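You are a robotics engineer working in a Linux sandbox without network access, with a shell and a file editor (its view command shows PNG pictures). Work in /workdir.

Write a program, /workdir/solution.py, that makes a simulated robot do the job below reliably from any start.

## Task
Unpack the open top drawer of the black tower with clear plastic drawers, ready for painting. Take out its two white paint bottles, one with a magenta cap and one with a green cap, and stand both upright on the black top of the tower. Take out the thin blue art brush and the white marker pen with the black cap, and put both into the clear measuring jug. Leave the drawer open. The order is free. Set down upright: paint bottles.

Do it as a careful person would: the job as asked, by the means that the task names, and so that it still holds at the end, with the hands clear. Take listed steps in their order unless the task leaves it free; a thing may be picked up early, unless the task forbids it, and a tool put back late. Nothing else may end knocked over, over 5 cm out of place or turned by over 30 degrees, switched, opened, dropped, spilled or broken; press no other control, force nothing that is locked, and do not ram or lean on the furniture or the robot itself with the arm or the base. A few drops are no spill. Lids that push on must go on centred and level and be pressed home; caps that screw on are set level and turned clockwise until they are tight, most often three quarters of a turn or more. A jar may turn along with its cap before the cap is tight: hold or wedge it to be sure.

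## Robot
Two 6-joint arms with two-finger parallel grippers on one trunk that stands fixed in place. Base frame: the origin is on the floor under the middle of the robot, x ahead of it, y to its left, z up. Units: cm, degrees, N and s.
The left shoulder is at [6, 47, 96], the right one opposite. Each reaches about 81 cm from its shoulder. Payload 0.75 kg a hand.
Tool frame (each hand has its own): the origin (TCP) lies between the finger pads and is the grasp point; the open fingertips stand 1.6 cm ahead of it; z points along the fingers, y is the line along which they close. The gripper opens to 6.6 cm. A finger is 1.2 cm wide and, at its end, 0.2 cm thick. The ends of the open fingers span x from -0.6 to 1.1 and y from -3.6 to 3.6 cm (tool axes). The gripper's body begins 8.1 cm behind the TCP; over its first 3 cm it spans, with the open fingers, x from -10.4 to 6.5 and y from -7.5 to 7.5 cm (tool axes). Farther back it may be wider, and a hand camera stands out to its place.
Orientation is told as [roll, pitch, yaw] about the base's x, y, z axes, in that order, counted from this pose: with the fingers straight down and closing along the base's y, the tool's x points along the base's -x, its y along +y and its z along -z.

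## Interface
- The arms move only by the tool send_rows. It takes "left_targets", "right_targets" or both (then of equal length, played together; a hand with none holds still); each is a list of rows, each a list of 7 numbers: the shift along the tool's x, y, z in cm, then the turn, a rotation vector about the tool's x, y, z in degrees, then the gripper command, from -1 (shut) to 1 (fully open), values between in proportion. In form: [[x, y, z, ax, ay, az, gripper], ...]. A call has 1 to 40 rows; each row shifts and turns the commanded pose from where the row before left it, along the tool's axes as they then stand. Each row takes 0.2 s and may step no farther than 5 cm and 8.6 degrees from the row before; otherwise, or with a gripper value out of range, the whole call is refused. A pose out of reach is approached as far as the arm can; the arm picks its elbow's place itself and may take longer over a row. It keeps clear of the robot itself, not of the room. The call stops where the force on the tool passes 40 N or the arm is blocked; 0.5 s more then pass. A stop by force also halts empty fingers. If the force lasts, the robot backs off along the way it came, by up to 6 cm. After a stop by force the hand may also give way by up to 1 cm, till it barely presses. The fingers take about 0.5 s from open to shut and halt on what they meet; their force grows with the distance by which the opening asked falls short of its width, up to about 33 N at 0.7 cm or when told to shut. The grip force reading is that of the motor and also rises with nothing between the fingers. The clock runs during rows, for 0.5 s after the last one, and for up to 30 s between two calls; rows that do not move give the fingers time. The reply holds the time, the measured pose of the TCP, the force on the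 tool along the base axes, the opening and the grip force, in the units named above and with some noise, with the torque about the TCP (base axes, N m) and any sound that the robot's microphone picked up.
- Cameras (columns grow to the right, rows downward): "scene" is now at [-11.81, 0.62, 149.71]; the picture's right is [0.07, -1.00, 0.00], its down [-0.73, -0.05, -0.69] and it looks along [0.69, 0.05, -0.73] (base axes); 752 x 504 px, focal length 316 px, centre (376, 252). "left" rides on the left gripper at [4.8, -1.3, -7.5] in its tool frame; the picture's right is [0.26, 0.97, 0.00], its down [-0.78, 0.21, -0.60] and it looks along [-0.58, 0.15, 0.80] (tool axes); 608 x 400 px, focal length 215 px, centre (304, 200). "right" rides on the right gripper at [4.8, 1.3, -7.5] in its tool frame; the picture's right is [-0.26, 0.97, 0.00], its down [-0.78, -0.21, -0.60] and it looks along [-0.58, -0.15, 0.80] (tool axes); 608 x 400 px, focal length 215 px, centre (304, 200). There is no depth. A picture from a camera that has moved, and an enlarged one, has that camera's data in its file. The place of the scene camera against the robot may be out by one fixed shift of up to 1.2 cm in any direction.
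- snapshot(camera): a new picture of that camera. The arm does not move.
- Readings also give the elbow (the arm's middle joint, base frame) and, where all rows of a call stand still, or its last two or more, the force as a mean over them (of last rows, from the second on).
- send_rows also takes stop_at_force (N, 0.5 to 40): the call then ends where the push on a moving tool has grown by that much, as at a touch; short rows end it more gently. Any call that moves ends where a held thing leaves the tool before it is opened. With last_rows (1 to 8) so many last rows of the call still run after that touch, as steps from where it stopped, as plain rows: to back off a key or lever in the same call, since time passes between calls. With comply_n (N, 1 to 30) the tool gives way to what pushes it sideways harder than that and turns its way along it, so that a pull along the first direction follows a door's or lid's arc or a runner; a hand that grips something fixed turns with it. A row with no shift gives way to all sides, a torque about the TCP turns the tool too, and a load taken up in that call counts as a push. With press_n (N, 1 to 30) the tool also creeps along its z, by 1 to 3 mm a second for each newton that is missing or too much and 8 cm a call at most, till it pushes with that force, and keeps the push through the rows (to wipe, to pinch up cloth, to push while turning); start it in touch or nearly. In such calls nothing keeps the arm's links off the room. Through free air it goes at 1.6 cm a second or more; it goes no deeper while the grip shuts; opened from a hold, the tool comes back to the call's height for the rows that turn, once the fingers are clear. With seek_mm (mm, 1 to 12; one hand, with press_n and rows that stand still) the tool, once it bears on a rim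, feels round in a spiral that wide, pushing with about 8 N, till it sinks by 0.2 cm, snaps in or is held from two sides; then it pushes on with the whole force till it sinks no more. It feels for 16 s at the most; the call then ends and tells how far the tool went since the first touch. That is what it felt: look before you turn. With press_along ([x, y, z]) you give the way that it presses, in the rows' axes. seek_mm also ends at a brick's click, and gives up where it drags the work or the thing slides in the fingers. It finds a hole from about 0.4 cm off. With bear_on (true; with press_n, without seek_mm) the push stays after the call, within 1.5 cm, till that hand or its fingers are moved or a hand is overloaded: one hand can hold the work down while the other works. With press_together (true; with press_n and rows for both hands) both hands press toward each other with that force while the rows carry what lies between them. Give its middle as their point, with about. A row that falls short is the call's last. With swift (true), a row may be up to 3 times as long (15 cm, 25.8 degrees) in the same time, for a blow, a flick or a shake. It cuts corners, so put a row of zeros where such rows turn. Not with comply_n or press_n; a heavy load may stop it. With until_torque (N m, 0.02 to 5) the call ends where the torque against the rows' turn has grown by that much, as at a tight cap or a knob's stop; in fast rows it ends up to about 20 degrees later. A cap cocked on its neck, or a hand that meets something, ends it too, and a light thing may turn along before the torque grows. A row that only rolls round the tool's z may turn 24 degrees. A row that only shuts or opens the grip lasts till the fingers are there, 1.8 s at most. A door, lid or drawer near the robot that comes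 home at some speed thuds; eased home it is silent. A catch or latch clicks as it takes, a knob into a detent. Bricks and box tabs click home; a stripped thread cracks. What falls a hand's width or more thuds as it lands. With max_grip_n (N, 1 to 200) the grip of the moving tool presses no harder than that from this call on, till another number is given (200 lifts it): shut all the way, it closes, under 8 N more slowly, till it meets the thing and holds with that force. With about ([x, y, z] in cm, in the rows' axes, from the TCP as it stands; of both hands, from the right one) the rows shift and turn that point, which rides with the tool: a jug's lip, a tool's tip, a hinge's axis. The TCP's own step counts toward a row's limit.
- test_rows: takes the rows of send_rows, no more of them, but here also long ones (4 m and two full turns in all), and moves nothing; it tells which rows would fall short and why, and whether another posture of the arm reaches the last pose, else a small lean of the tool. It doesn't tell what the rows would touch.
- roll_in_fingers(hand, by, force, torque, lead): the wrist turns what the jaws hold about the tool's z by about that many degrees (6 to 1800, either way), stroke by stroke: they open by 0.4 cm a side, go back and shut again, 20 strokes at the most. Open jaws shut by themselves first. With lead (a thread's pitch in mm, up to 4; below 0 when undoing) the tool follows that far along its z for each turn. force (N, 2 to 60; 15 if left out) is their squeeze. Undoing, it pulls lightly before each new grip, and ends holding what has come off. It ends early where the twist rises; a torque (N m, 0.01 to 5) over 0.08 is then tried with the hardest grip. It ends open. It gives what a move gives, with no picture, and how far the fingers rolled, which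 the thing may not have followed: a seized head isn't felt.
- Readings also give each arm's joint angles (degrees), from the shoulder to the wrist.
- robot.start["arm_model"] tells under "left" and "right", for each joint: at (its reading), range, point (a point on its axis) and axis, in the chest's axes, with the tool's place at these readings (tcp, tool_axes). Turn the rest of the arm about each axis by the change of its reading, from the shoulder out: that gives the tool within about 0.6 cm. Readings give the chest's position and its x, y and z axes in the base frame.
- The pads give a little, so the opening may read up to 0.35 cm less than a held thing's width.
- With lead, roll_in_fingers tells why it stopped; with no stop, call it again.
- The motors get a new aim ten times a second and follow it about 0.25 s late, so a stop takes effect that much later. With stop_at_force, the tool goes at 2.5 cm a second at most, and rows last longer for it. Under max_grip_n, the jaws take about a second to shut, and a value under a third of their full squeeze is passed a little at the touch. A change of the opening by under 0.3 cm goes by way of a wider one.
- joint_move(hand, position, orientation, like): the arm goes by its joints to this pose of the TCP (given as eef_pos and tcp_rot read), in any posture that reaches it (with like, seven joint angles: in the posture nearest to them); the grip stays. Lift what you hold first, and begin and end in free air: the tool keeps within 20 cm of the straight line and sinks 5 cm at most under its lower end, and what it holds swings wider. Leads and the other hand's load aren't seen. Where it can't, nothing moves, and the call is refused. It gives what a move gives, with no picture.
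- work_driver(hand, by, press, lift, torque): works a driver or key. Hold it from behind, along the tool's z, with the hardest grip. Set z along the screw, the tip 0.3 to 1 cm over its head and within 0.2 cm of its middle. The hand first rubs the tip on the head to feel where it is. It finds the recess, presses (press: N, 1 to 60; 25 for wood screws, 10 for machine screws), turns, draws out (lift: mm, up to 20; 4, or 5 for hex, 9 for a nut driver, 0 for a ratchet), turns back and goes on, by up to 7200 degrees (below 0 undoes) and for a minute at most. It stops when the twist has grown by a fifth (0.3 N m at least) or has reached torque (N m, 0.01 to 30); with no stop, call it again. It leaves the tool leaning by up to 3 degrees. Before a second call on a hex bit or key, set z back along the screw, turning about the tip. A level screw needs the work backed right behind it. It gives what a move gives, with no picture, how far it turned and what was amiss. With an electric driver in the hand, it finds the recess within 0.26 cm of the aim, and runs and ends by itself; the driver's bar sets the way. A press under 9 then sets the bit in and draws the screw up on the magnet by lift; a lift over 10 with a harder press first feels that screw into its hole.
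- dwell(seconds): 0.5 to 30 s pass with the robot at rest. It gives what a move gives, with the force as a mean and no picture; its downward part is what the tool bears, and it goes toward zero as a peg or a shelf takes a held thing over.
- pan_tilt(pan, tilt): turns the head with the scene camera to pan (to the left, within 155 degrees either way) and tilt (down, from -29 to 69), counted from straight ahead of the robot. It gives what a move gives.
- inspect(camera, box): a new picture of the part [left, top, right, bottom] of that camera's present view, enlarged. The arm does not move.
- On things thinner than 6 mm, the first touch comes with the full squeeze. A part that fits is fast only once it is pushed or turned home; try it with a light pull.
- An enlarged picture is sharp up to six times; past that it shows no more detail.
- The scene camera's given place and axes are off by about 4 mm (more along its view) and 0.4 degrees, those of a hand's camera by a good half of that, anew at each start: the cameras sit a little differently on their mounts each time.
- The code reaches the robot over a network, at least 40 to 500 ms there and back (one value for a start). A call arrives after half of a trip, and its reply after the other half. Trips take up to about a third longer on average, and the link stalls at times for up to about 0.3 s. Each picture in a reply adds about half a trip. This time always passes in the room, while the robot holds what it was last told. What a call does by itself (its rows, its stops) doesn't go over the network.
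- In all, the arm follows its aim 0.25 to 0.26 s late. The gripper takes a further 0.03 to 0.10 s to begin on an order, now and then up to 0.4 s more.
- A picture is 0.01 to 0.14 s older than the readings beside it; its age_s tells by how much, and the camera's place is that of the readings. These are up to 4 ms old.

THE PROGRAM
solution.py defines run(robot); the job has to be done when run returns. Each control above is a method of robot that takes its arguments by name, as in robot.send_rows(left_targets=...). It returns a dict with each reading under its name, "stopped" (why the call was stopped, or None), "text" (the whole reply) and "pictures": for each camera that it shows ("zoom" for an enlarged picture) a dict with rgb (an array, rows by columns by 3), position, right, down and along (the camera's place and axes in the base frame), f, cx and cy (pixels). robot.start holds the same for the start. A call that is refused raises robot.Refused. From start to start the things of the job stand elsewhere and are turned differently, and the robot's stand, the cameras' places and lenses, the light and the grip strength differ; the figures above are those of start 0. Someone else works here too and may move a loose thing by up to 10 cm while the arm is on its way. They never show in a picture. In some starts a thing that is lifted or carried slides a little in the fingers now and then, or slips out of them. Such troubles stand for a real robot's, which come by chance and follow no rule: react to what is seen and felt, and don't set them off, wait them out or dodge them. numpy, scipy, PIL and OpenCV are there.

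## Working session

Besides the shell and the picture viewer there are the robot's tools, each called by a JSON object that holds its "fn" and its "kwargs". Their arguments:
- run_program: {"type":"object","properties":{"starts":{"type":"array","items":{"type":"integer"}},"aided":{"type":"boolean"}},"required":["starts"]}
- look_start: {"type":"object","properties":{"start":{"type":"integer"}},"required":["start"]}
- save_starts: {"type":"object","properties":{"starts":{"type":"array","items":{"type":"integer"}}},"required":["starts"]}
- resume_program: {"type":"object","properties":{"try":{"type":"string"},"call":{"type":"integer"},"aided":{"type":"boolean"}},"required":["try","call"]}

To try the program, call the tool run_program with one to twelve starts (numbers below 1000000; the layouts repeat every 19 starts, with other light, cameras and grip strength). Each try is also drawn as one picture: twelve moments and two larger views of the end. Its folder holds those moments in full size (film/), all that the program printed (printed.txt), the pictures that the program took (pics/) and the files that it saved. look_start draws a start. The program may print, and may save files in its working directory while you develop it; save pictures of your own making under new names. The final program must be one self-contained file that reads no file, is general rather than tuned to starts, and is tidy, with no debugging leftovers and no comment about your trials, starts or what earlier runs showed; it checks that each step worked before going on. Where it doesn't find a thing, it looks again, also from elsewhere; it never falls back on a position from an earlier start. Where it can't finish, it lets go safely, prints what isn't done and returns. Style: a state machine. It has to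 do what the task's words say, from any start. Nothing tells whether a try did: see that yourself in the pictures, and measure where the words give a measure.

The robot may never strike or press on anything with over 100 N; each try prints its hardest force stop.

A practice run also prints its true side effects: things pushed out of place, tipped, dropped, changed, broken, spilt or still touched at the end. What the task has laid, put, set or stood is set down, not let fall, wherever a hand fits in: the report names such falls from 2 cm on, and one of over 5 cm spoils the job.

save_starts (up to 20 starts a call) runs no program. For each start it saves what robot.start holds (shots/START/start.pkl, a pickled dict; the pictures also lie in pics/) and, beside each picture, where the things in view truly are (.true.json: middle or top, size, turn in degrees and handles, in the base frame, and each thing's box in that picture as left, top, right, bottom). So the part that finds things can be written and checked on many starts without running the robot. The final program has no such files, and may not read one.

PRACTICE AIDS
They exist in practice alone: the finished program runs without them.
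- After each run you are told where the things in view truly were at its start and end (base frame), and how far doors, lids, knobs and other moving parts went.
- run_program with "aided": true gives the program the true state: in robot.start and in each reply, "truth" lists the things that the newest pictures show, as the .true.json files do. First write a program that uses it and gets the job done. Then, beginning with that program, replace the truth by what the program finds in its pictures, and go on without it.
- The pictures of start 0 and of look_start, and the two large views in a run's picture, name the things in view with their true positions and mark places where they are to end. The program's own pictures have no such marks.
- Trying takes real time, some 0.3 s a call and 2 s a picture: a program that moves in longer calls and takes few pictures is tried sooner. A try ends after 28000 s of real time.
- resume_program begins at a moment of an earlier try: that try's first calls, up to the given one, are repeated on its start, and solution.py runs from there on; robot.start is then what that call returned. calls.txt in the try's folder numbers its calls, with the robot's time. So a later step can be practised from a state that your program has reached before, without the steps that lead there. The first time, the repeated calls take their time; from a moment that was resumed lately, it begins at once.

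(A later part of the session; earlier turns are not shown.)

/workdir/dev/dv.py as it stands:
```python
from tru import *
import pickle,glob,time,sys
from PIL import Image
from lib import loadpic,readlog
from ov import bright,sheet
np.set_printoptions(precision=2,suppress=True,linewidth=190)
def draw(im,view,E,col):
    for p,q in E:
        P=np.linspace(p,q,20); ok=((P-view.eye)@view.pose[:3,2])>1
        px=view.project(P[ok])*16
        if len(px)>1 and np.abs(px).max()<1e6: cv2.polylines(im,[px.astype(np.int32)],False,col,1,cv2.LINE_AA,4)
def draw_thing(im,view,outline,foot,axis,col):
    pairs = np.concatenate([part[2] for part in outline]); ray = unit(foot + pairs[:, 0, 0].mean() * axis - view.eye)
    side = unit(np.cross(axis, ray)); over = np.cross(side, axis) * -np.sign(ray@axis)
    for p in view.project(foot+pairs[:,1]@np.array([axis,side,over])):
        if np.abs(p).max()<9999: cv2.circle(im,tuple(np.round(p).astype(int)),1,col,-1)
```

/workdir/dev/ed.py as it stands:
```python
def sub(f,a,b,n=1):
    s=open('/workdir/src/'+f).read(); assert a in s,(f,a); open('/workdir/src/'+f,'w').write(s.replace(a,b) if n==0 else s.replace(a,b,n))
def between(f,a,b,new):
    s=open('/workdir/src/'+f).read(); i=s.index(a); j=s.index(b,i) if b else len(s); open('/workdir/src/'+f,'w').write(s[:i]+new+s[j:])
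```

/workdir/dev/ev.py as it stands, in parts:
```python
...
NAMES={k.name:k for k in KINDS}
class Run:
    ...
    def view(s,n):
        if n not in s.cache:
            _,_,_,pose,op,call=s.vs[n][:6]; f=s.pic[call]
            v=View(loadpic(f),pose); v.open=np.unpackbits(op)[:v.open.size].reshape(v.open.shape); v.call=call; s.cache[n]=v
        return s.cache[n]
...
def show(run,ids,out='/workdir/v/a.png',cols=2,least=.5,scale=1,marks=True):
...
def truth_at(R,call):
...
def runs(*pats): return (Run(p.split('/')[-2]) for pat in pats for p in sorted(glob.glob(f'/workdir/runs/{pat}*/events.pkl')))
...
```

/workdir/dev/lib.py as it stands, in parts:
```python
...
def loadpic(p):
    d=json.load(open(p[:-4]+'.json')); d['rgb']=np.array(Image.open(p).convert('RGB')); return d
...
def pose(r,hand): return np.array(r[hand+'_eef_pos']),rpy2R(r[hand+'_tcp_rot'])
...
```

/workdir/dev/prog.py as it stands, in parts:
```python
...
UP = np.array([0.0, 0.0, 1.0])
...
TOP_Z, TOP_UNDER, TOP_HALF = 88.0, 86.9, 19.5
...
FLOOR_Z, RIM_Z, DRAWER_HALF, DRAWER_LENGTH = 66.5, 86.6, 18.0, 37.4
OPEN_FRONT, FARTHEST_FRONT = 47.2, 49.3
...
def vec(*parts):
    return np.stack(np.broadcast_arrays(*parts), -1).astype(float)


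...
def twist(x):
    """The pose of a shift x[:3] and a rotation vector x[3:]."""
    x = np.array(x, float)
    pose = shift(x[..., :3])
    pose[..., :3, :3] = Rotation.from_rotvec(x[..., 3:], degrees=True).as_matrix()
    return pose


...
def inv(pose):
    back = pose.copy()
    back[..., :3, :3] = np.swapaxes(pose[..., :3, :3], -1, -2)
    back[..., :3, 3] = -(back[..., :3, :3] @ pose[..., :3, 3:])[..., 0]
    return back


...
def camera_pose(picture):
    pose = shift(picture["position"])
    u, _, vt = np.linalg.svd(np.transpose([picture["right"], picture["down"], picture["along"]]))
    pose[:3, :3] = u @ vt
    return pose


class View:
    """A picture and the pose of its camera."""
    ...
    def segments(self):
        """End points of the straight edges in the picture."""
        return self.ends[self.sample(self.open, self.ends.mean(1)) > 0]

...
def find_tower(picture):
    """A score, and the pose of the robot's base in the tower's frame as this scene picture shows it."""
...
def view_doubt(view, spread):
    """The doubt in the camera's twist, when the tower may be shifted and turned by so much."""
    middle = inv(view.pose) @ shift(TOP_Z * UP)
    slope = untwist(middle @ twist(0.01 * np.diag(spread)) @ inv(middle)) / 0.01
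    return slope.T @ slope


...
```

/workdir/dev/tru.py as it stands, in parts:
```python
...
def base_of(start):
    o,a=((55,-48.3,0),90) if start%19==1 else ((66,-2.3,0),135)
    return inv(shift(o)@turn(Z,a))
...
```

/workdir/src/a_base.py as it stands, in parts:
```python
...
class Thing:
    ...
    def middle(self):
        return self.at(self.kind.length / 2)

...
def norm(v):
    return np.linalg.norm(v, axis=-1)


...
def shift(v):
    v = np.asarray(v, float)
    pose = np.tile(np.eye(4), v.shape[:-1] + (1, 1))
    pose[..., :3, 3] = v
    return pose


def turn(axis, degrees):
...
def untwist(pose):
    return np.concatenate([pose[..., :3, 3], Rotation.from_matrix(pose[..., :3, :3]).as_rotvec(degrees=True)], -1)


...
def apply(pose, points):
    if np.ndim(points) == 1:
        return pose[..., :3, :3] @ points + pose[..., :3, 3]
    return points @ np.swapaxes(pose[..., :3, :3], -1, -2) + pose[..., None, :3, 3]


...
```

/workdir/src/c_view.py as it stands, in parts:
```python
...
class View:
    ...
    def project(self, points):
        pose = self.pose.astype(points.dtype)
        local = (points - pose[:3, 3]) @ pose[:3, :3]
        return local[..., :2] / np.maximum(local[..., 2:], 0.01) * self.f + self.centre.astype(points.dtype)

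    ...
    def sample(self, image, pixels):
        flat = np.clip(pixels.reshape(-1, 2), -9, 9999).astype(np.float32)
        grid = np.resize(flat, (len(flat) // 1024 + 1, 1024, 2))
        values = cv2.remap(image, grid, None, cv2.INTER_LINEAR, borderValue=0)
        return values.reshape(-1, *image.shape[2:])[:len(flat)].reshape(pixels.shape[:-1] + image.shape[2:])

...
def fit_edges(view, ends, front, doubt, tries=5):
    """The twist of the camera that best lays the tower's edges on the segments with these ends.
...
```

```bash
cd /workdir/dev; awk '/== approach marker/{p=1} p' ../runs/024_start214/trace.txt | grep -v "find_[a-z]* [mg][ar][ge]\|calibrate" | cut -c1-190 | head -52
```

```text
[68] == approach marker pen
[68]    best_grasp [ 0.   11.4  73.    0.7  -0.49  3.4   0.2 ] cost 16.6
[68]    best_detour [ 0.    8.2  88.97  0.41  0.41  3.4   0.41] cost 17.9
[70]    end approach tcp [37.35  0.05 74.3 ] q [-25.5  41.8  93.4 -20.4  62.3 113.4] gap 5.28 front 47.2 cpu 19.2
[70] == take_aim marker pen
[71]    find_near marker  [17] 0.90 [38.38 -0.04 67.57] [-0.03  1.    0.  ]
[71]    end take_aim tcp [37.5   0.04 74.27] q [-25.5  41.8  93.4 -20.4  62.3 113.4] gap 5.28 front 47.2 cpu 0.4
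[71] == take marker pen
[78]    touch True from 69.93 to 68.80 tips 66.64
[83]    touch True from 68.81 to 68.55 tips 66.63
[85]    end take tcp [38.23  1.26 71.4 ] q [-26.8  44.4  95.7 -21.5  57.3 113.6] gap 1.74 front 47.2 cpu 0.1 held [ 1.48 -0.    0.44] [-0.96  0.    0.29]
[85] == carry marker pen
[85]    best_put [  0.46  -0.13 -11.45  -0.42   0.07   3.  ] cost 15.8
[86]    end carry tcp [26.91  0.4  96.25] q [-34.   21.   80.7  -8.7  65.7 -69. ] gap 1.74 front 47.2 cpu 2.2 held [ 1.48 -0.    0.44] [-0.96  0.    0.29]
[86] == check_load marker pen
[88]    find_held marker  [18, 19] 0.52 [27.27  2.15 95.46] [-0.24 -0.94 -0.23]
[88]    find_jug jug [18, 19] 0.44 [ 8.42  4.21 88.  ] [np.int64(94)]
[88]    end check_load tcp [27.12  0.43 96.29] q [-34.   21.   80.7  -8.7  65.7 -69. ] gap 1.74 front 47.2 cpu 2.1 held [1.74 0.02 0.79] [-0.96  0.01  0.26]
[88] == carry marker pen
[88]    best_put [ 0.28 -0.38  9.94 -0.45 -0.01  3.  ] cost 17.0
[90]    end carry tcp [ 13.45  -5.24 111.25] q [-33.   25.1  63.5   4.1  31.6  94.5] gap 1.71 front 47.2 cpu 2.0 held [1.74 0.02 0.79] [-0.96  0.01  0.26]
[90] == check_load marker pen
[92]    find_held marker  [20, 21] 0.64 [ 12.92  -6.88 111.63] [-0.46  0.8  -0.39]
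[92]    find_jug jug [20, 21] 0.44 [14.95 12.95 88.  ] [np.int64(186)]
[92]    end check_load tcp [ 13.34  -5.05 111.4 ] q [-33.   25.1  63.5   4.1  31.6  94.5] gap 1.71 front 47.2 cpu 2.2 held [1.75 0.14 0.69] [-0.92  0.01  0.39]
[92] == carry marker pen
[92]    best_put [ 0.5  -0.78 13.76 -0.43 -0.06  3.  ] cost 20.5
[93]    end carry tcp [ 14.2    7.01 116.51] q [-45.6  19.7  64.1  13.8  33.7 137.8] gap 1.71 front 47.2 cpu 2.0 held [1.75 0.14 0.69] [-0.92  0.01  0.39]
[93] == check_load marker pen
[95]    find_held marker  [22, 23] 0.63 [ 13.17   6.42 117.79] [-0.03  0.33 -0.94]
[95]    find_jug jug [22, 23] 0.43 [14.96 12.96 88.  ] [np.int64(186)]
[95]    end check_load tcp [ 14.09   7.06 116.43] q [-45.6  19.7  64.1  13.8  33.7 137.8] gap 1.71 front 47.2 cpu 2.1 held [1.73 0.11 0.37] [-0.93  0.01  0.36]
[95] == carry marker pen
[95]    best_put [ 0.52 -0.79 12.29 -0.4  -0.04  3.  ] cost 22.6
[96]    end carry tcp [ 15.08  10.2  107.08] q [-49.9  22.3  71.8  19.6  36.2 150.3] gap 1.71 front 47.2 cpu 1.5 held [1.73 0.11 0.37] [-0.93  0.01  0.36]
[96] == check_load marker pen
[98]    find_held marker  [24, 25] 0.66 [ 13.63  10.11 108.34] [ 0.3   0.05 -0.95]
[98]    find_jug jug [24, 25] 0.43 [14.92 12.93 88.  ] [np.int64(186)]
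[98]    end check_load tcp [ 15.08  10.17 107.17] q [-49.9  22.3  71.8  19.6  36.2 150.3] gap 1.71 front 47.2 cpu 2.2 held [1.79 0.14 0.51] [-0.95  0.02  0.3 ]
[98] == set_down marker pen
[104]    end set_down tcp [ 19.05  10.79 107.95] q [-51.6  13.1  86.3  30.9  29.  138.9] gap 3.23 front 47.2 cpu 0.1
[104] == survey marker pen
[108]    find_jug jug [26, 27] 0.54 [ 8.45  4.85 88.  ] [np.int64(90)]
[108]    find_lying marker  66.5 [26, 27] 0.26 [ 24.73 -17.5   67.45] [-1.   -0.07  0.  ]
[108]    find_lying marker  88.0 [26, 27] 0.42 [ 3.95 12.45 88.95] [ 0.99 -0.12  0.  ]
[108]    find_in_jug marker  [26, 27] 0.31 [  6.02   0.2  101.66] [-0.07  0.13 -0.99]
[108]    find_lying art bru 66.5 [26, 27] 0.97 [ 10.02 -10.37  66.95] [0.98 0.21 0.  ]
[108]    end survey tcp [ 46.27  -6.78 105.25] q [ -5.1  -6.2 101.  -25.9  84.   53. ] gap 6.6 front 47.050000000000004 cpu 6.0
[108] == survey marker pen
[111]    find_jug jug [28, 29] 0.67 [ 8.99  4.77 88.  ] [np.int64(94), np.int64(26), np.int64(128)]
[111]    find_lying marker  66.5 [28, 29] 0.26 [ 9.76  0.99 67.45] [-0.04  1.    0.  ]
[111]    find_lying marker  88.0 [28, 29] 0.48 [ 7.75 12.03 88.95] [ 0.97 -0.24  0.  ]
```

```bash
cd /workdir/dev; awk '/^\[111\]/{p=1} p' ../runs/024_start214/trace.txt | grep "marker  \|find_jug\|== survey" | cut -c1-130 | head -32; python3 ev.py 024_start213 0,1,2,3 && cp ../v/a.png ../v/b.png; python3 - <<'E'
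import sys; sys.path.insert(0,'/workdir/dev')
from ev import *
np.set_printoptions(precision=2,suppress=True)
R=Run('024_start213'); e=[e for e in R.ev if e[1]=='state'][0]; print(untwist(shift(-TOP_Z*UP)@e[10]@inv(R.B)@shift(TOP_Z*UP)))
p=loadpic('/workdir/runs/024_start213/pics/000_scene.png')
for i in range(3):
    s,b=find_tower(p); print(s,untwist(shift(-TOP_Z*UP)@b@inv(R.B)@shift(TOP_Z*UP)))
E
```

```text
[111]    find_jug jug [28, 29] 0.67 [ 8.99  4.77 88.  ] [np.int64(94), np.int64(26), np.int64(128)]
[111]    find_lying marker  66.5 [28, 29] 0.26 [ 9.76  0.99 67.45] [-0.04  1.    0.  ]
[111]    find_lying marker  88.0 [28, 29] 0.48 [ 7.75 12.03 88.95] [ 0.97 -0.24  0.  ]
[111]    find_in_jug marker  [28, 29] 0.52 [11.04  0.88 88.9 ] [-0.29  0.03  0.96]
[130]    find_jug jug [31, 32] 0.49 [ 8.78  4.57 88.  ] [np.int64(94)]
[133]    find_jug jug [33, 34] 0.43 [ 8.42  4.2  88.  ] [np.int64(96)]
[136]    find_jug jug [35, 36] 0.41 [14.86 12.86 88.  ] [np.int64(186)]
[141] == survey art brush
[145]    find_jug jug [37, 38] 0.56 [ 8.93  4.64 88.  ] [np.int64(94), np.int64(20)]
[145]    find_lying marker  66.5 [37, 38] 0.25 [ 9.6   0.69 67.45] [-0.06  1.    0.  ]
[145]    find_lying marker  88.0 [37, 38] 0.42 [ 3.92 12.34 88.95] [ 0.99 -0.12  0.  ]
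[145]    find_in_jug marker  [37, 38] 0.32 [13.25  3.78 88.9 ] [-0.41  0.05  0.91]
[-0.12 -8.55  1.14 -0.22  0.47 -0.02]
17.25300028529248 [-0.34 -8.84  0.46 -0.04  0.57 -0.1 ]
17.25251529307349 [-0.34 -8.84  0.46 -0.04  0.57 -0.1 ]
17.25079055034766 [-0.34 -8.84  0.46 -0.04  0.57 -0.1 ]
```

View /workdir/v/b.png

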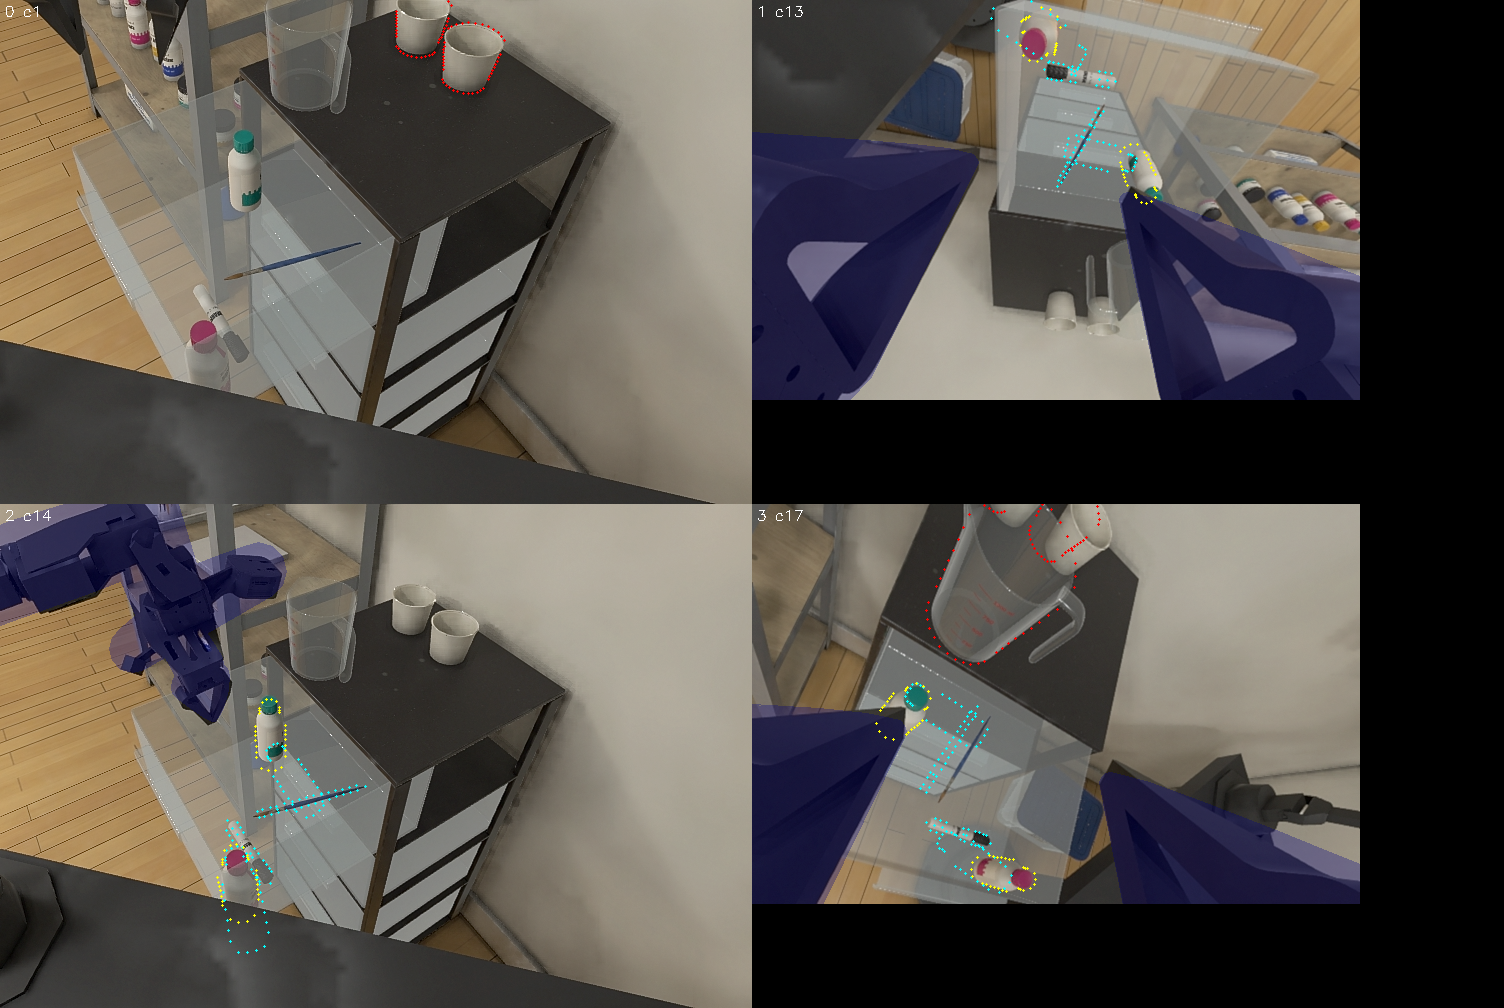

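```bash
cd /workdir/dev; ls ../shots | wc -l; cat > t_tower.py <<'E'
from ev import *
import prog
np.set_printoptions(precision=1,suppress=True,linewidth=200)
def err(b,B): return untwist(shift(-TOP_Z*UP)@b@inv(B)@shift(TOP_Z*UP))
def pics():
    D={}
    for f in glob.glob('/workdir/runs/*_start*/pics/000_scene.png'):
        r=f.split('/')[3]
        if int(r[:3]) not in (19,20,16,15): D[int(r.split('start')[1].split('_')[0])]=f
    for f in glob.glob('/workdir/shots/*/pics/000_scene.png'): D[int(f.split('/')[3])]=f
    return D
if __name__=='__main__':
    D=pics(); print(len(D))
    for s in map(int,sys.argv[1:]):
        p=loadpic(D[s]); B=base_of(s); cam=camera_pose(p); fits=[]; of=prog.fit_edges
        def fe(view,*a):
            r=of(view,*a); fits.append((r[0],err(view.pose@inv(cam),B),err(view.pose@twist(r[1])@inv(cam),B))); return r
        prog.fit_edges=fe; find_tower(p); prog.fit_edges=of
        for f in fits: print('%.1f'%f[0],f[1][[0,1,5]],f[2])
        v=View(p,B@cam); r=of(v,v.segments(),OPEN_FRONT,view_doubt(v,[1.2,1.2,.6,.5,.5,2]),2); print('true %.1f'%r[0])
E
python3 t_tower.py 213 4; for r in ../runs/02[234]*; do grep -m4 calibrate $r/trace.txt | awk '{printf "%s ",$3}'; echo -n "| "; done
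```

```text
19
74
7.6 [ 8.5 -0.9 89. ] [ 8.7 -0.6  0.6 -0.3  0.2 89.9]
6.6 [ 8.3 -1.  87. ] [ 6.7 -1.1 -0.5  0.3  0.2 89.4]
7.7 [ 8.7 -0.8 91. ] [ 8.7 -0.6  0.5 -0.3  0.3 90. ]
15.9 [-0.9 -8.5 -1. ] [-0.3 -8.8  0.5  0.   0.5 -0.1]
17.3 [-1.  -8.3 -3. ] [-0.3 -8.8  0.5 -0.   0.6 -0.1]
15.9 [-0.8 -8.7  1. ] [-0.3 -8.8  0.5 -0.   0.5 -0. ]
5.7 [ 8.1 -1.1 85. ] [ 6.7 -1.1 -0.5  0.4  0.1 89.2]
16.1 [-1.1 -8.1 -5. ] [-0.3 -8.8  0.4  0.   0.6 -0.2]
5.8 [ 8.9 -0.7 93. ] [ 7.1 -0.6 -0.4  0.5  0.6 91. ]
9.0 [ -2.2 -11.7  -9. ] [ -0.3 -13.1   0.4   0.1   0.6  -0.2]
true 23.9
6.8 [ 8.3  0.  87. ] [ 8.1 -0.3 -0.2  0.  -0.2 88.4]
7.1 [ 8.5  0.1 89. ] [ 8.2 -0.4 -0.3  0.  -0.1 88.6]
6.8 [ 8.7  0.2 91. ] [ 8.3 -0.4 -0.3  0.  -0.  89. ]
14.8 [ 0.1 -8.5 -1. ] [-0.  -8.6 -0.3 -0.1  0.2 -0.2]
19.9 [0.2 1.3 1. ] [-0.   0.3 -0.3 -0.   0.3 -0. ]
5.6 [ 8.1  0.9 85. ] [ 7.8  0.5  0.2 -0.1 -0.1 87.7]
6.3 [ 8.9  0.3 93. ] [ 8.4 -0.4 -0.4  0.   0.1 89.3]
6.0 [ 87.7  21.5 -83. ] [ 87.3  25.3  -0.1   0.1  -0.  -79.7]
14.1 [ 0.  -8.3 -3. ] [-0.  -8.6 -0.2 -0.   0.2 -0.2]
5.6 [ 88.9  18.6 -85. ] [ 88.8  20.9  -0.1  -0.1  -0.1 -83.4]
true 20.4
26.8 22.9 26.2 28.3 | 26.5 19.3 23.3 28.0 | 25.8 23.0 22.4 28.4 | 24.3 22.1 20.1 25.3 | 24.6 20.3 20.5 27.4 | 26.1 22.1 24.2 26.9 | 26.9 20.0 23.8 27.2 | 23.2 20.8 21.1 24.3 | 24.4 19.4 14.4 24.4 | 26.2 21.4 22.6 26.5 | 23.6 21.9 20.3 28.7 | 27.1 21.7 19.2 25.7 | 25.3 21.7 16.4 27.7 | 26.5 20.0 23.2 28.2 | 23.8 21.0 23.9 28.4 | 26.8 21.2 23.0 28.1 | 19.7 20.8 21.3 19.1 | 25.9 21.2 18.0 26.9 | 26.6 20.9 18.7 28.7 | 16.0 9.6 7.8 17.5 | 25.3 20.3 25.7 30.3 | 28.1 20.2 24.2 26.4 | 26.7 23.1 26.5 29.2 | 23.7 21.6 22.2 27.7 | 26.4 21.0 20.6 28.5 | 26.6 18.7 16.2 26.0 | 23.4 22.1 24.9 28.1 | 26.4 17.9 25.2 26.3 | 24.2 21.7 19.3 28.6 | 26.4 22.3 21.9 28.9 | 
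```

```bash
cd /workdir/dev; python3 - <<'E'
from ed import *
between('c_view.py','def find_tower(picture):','def view_doubt','''def tower_guesses(view, count):
    """Unlike poses of the tower at which the picture shows a dark square with the drawer's rim before it."""
    x, y = np.mgrid[-50:51, -50:51]

    def line(across, at, along, low, high):
        return np.maximum(1 - np.abs(across - at), 0) * ((along >= low) & (along <= high)) / (high - low)

    h, w = TOP_HALF, DRAWER_HALF
    kernels = (line(x, h, y, -h, h) - line(x, -h, y, -h, h), line(y, h, x, -h, h) - line(y, -h, x, -h, h),
               0.5 * line(x, OPEN_FRONT, y, -w, w), 0.5 * sum(line(y, k * w, x, h, OPEN_FRONT) for k in (-1, 1)))
    grid, peaks, guesses = vec(*np.mgrid[-120:121, -120:121], TOP_Z - 0.7), [], []
    for yaw in range(0, 90, 2):
        pose = shift([60, 0, 0]) @ turn(Z, yaw)
        shade = view.sample(view.log.mean(2), view.project(apply(pose, grid)))
        shade[shade < 2.4] = np.nan
        for quarter in range(4):
            slopes = np.nan_to_num(np.gradient(np.rot90(shade, -quarter)))
            maps = [np.clip(s / 0.1, -1, 1) for s in slopes] + [np.minimum(np.abs(s) / 0.03, 1) for s in slopes]
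            merit = sum(cv2.filter2D(m, -1, k, borderType=cv2.BORDER_CONSTANT) for m, k in zip(maps, kernels))
            tops = np.where(merit >= cv2.dilate(merit, np.ones((5, 5), np.uint8)), merit, 0).ravel()
            for i in np.argsort(-tops)[:5]:
                peaks.append((tops[i], pose @ turn(Z, 90 * quarter) @ shift(grid.reshape(-1, 3)[i] * [1, 1, 0])))
    corners = np.array([[-h, -h, 0], [OPEN_FRONT, h, 0]])
    for _, tower in sorted(peaks, key=lambda peak: -peak[0]):
        if len(guesses) < count and all(norm(apply(tower - other, corners)).max() > 4 for other in guesses):
            guesses.append(tower)
    return guesses


def find_tower(picture):
    """A score, and the pose of the robot's base in the tower's frame as this scene picture shows it."""
    camera = camera_pose(picture)
    view = View(picture, camera)
    ends = view.segments()

    def best_fit(towers):
        fits = []
        for tower in towers:
            view.pose = inv(tower) @ camera
            score, x, _ = fit_edges(view, ends, OPEN_FRONT, view_doubt(view, [1.2, 1.2, 0.6, 0.5, 0.5, 2]), 2)
            fits.append((score, view.pose @ twist(x) @ inv(camera)))
        return max(fits, key=lambda fit: fit[0])

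    score, base = best_fit(tower_guesses(view, 40))
    for way in ([0, 1, 0], [1, 0, 0]):       # the tower has many parallel edges, so a fit may be off along one way
        score, base = best_fit(inv(base) @ shift(np.outer(np.arange(-15, 16, 3), way)))
    return score, base


''')
E
python3 build.py; cat > t_tower2.py <<'E'
from t_tower import *
import time
D=pics(); k=int(sys.argv[1]); out=[]
for s in sorted(D)[k::2]:
    p=loadpic(D[s]); B=base_of(s); t=time.process_time(); fits=[]; of=prog.fit_edges; cam=camera_pose(p)
    def fe(view,*a):
        r=of(view,*a); fits.append((r[0],norm(err(view.pose@twist(r[1])@inv(cam),B)[[0,1,5]]))); return r
    prog.fit_edges=fe; sc,b=find_tower(p); prog.fit_edges=of
    e=err(b,B); rank=[i for i,f in enumerate(fits) if f[1]<2.5]; wrong=max(f[0] for f in fits if f[1]>4)
    out.append('%d:%.0f/%.0f e%.1f r%s'%(s,sc,wrong,norm(e[[0,1,5]]),rank[:1]))
print(*out,'t %.1f'%(time.process_time()-t),sep='  ')
E
(OMP_NUM_THREADS=1 timeout 570 python3 t_tower2.py 0 > /tmp/p1.txt &  OMP_NUM_THREADS=1 timeout 570 python3 t_tower2.py 1 > /tmp/p2.txt; wait); cat /tmp/p1.txt /tmp/p2.txt
```

```text
1658 lines
0:22/16 e0.4 r[0]  2:27/19 e0.7 r[0]  4:21/16 e0.1 r[3]  6:24/17 e0.5 r[2]  8:26/19 e1.1 r[0]  10:23/18 e0.9 r[0]  12:26/18 e0.7 r[0]  14:24/17 e1.7 r[1]  16:26/17 e1.1 r[0]  18:25/19 e0.9 r[1]  20:23/14 e0.8 r[3]  26:21/15 e1.0 r[0]  31:21/16 e1.0 r[0]  33:23/15 e0.6 r[0]  36:21/16 e0.8 r[0]  42:23/17 e0.3 r[0]  46:25/19 e0.9 r[1]  50:27/18 e1.1 r[0]  55:24/17 e1.3 r[0]  68:26/19 e0.7 r[1]  87:23/16 e1.0 r[1]  96:23/14 e0.5 r[2]  101:22/15 e0.9 r[1]  107:24/16 e1.5 r[0]  112:23/16 e0.8 r[0]  200:24/18 e0.7 r[1]  202:28/20 e1.1 r[1]  204:22/14 e0.4 r[0]  206:24/15 e1.9 r[2]  208:24/16 e0.4 r[1]  210:23/15 e1.3 r[2]  212:24/18 e0.6 r[1]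  214:26/17 e1.0 r[0]  216:25/19 e0.7 r[1]  218:28/20 e0.8 r[1]  220:25/17 e0.8 r[1]  222:25/17 e0.5 r[0]  t 9.5
1:23/14 e1.0 r[2]  3:21/16 e1.5 r[1]  5:26/19 e1.2 r[0]  7:23/17 e0.7 r[0]  9:25/16 e1.2 r[0]  11:25/17 e0.4 r[1]  13:20/15 e1.7 r[0]  15:25/20 e0.6 r[1]  17:28/19 e0.9 r[1]  19:22/15 e0.7 r[1]  21:24/18 e1.0 r[1]  30:25/17 e0.5 r[1]  32:21/15 e0.4 r[0]  35:20/13 e0.5 r[2]  39:23/18 e1.3 r[4]  45:26/19 e0.8 r[1]  49:19/14 e0.7 r[0]  51:24/17 e0.9 r[1]  58:22/15 e1.3 r[2]  77:24/17 e0.4 r[3]  89:23/15 e0.9 r[1]  100:25/17 e0.8 r[1]  106:23/16 e1.3 r[1]  108:21/15 e0.8 r[0]  125:26/17 e0.4 r[0]  201:26/18 e1.5 r[0]  203:27/19 e0.6 r[0]  205:26/19 e1.1 r[1]  207:28/18 e0.6 r[0]  209:23/17 e0.7 r[2]  211:21/15 e0.3 r[0]  213:26/19 e0.4 r[3]  215:21/14 e0.7 r[1]  217:24/18 e0.6 r[1]  219:25/19 e1.4 r[0]  221:25/17 e0.3 r[1]  224:25/19 e0.9 r[1]  t 9.0
```

```bash
cd /workdir/dev; python3 - <<'E'
from ev import *
show('024_start214',[20,21,28,29],least=.41)
E
```

```text
(no output)
```

View /workdir/v/a.png

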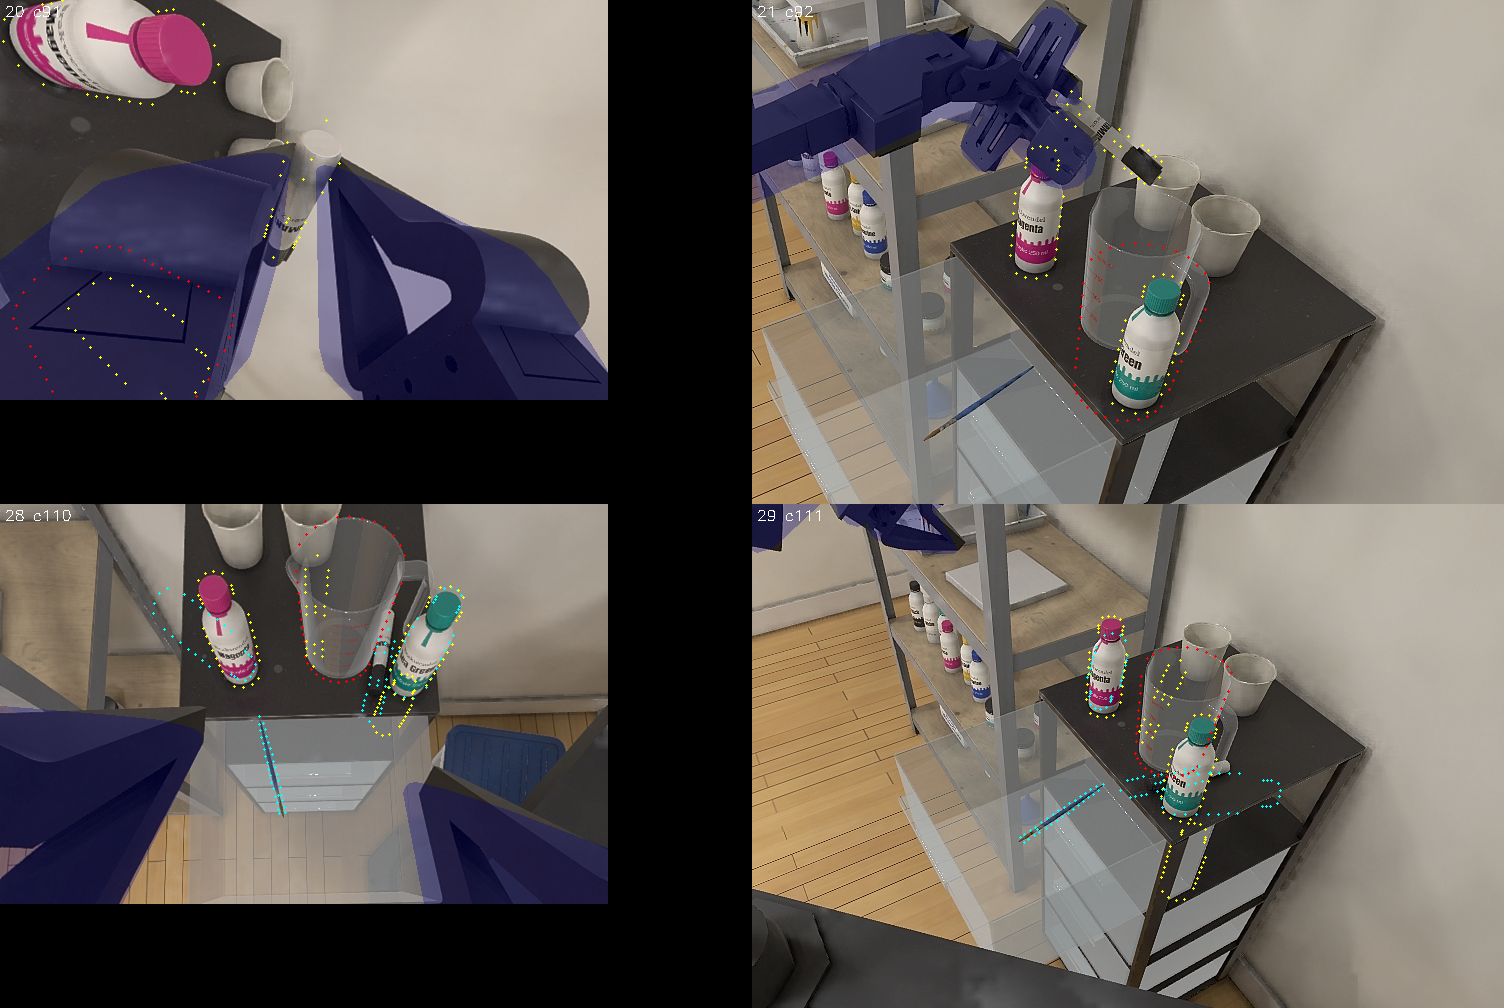

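```bash
cd /workdir/dev; cat > t_injug.py <<'E'
from ev import *
S={}
for R in runs(*sys.argv[1:]):
    if R.start==213: continue
    for e in R.ev:
        if e[1]!='find': continue
        T,jug,cups=truth_at(R,e[0])
        if jug is None: continue
        if e[2]=='find_in_jug':
            k=NAMES[e[3]]; t=T.get(k); 
            if t is None: continue
            inside=norm((t.middle()-jug[0])[:2])<6.5 and t.middle()[2]>91
            good=inside and norm(Thing(k,*e[5][1:]).middle()-t.middle())<2.5
            S.setdefault((k.name,'in good' if good else 'in, off' if inside else 'OUT'),[]).append((e[5][0],R.start))
        if e[2]=='find_jug':
            held=any(x[1]=='find' and x[2]=='find_held' and x[0]==e[0] for x in R.ev)
            d=norm(e[5][1]-jug[0]); S.setdefault(('jug','held' if held else 'free','<1' if d<1 else '<2' if d<2 else 'OFF'),[]).append((e[5][0],R.start))
for k in sorted(S):
    v=sorted(S[k]); x=np.array([a for a,b in v]); print(k,len(v),np.percentile(x,[0,5,25,50,75,95,100]).round(2),' '.join('%.2f(%d)'%a for a in (v[-5:] if k[-1] in('OUT','OFF') else v[:5])))
E
python3 t_injug.py 017 021 022 023 024
```

```text
('art brush', 'OUT') 20 [0.17 0.17 0.21 0.21 0.21 0.24 0.29] 0.21(26) 0.21(212) 0.21(224) 0.23(200) 0.29(200)
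('art brush', 'in good') 62 [0.52 0.57 0.64 0.71 0.79 0.86 0.93] 0.52(36) 0.56(224) 0.57(224) 0.57(202) 0.57(222)
('art brush', 'in, off') 2 [0.53 0.54 0.58 0.63 0.68 0.71 0.72] 0.53(202) 0.72(210)
('jug', 'free', '<1') 408 [0.54 0.65 0.83 0.86 0.88 0.92 0.99] 0.54(214) 0.56(214) 0.59(207) 0.59(207) 0.61(204)
('jug', 'held', '<1') 516 [0.26 0.42 0.58 0.76 0.78 0.81 0.86] 0.26(42) 0.27(214) 0.28(206) 0.28(206) 0.28(216)
('jug', 'held', '<2') 1 [0.28 0.28 0.28 0.28 0.28 0.28 0.28] 0.28(107)
('jug', 'held', 'OFF') 16 [0.26 0.26 0.27 0.27 0.34 0.43 0.44] 0.31(36) 0.41(214) 0.43(214) 0.43(214) 0.44(214)
('marker pen', 'OUT') 10 [0.31 0.31 0.33 0.4  0.42 0.48 0.52] 0.42(58) 0.42(210) 0.43(96) 0.43(77) 0.52(214)
('marker pen', 'in good') 176 [0.54 0.62 0.7  0.77 0.84 0.92 1.01] 0.54(112) 0.57(212) 0.57(202) 0.58(96) 0.58(112)
```

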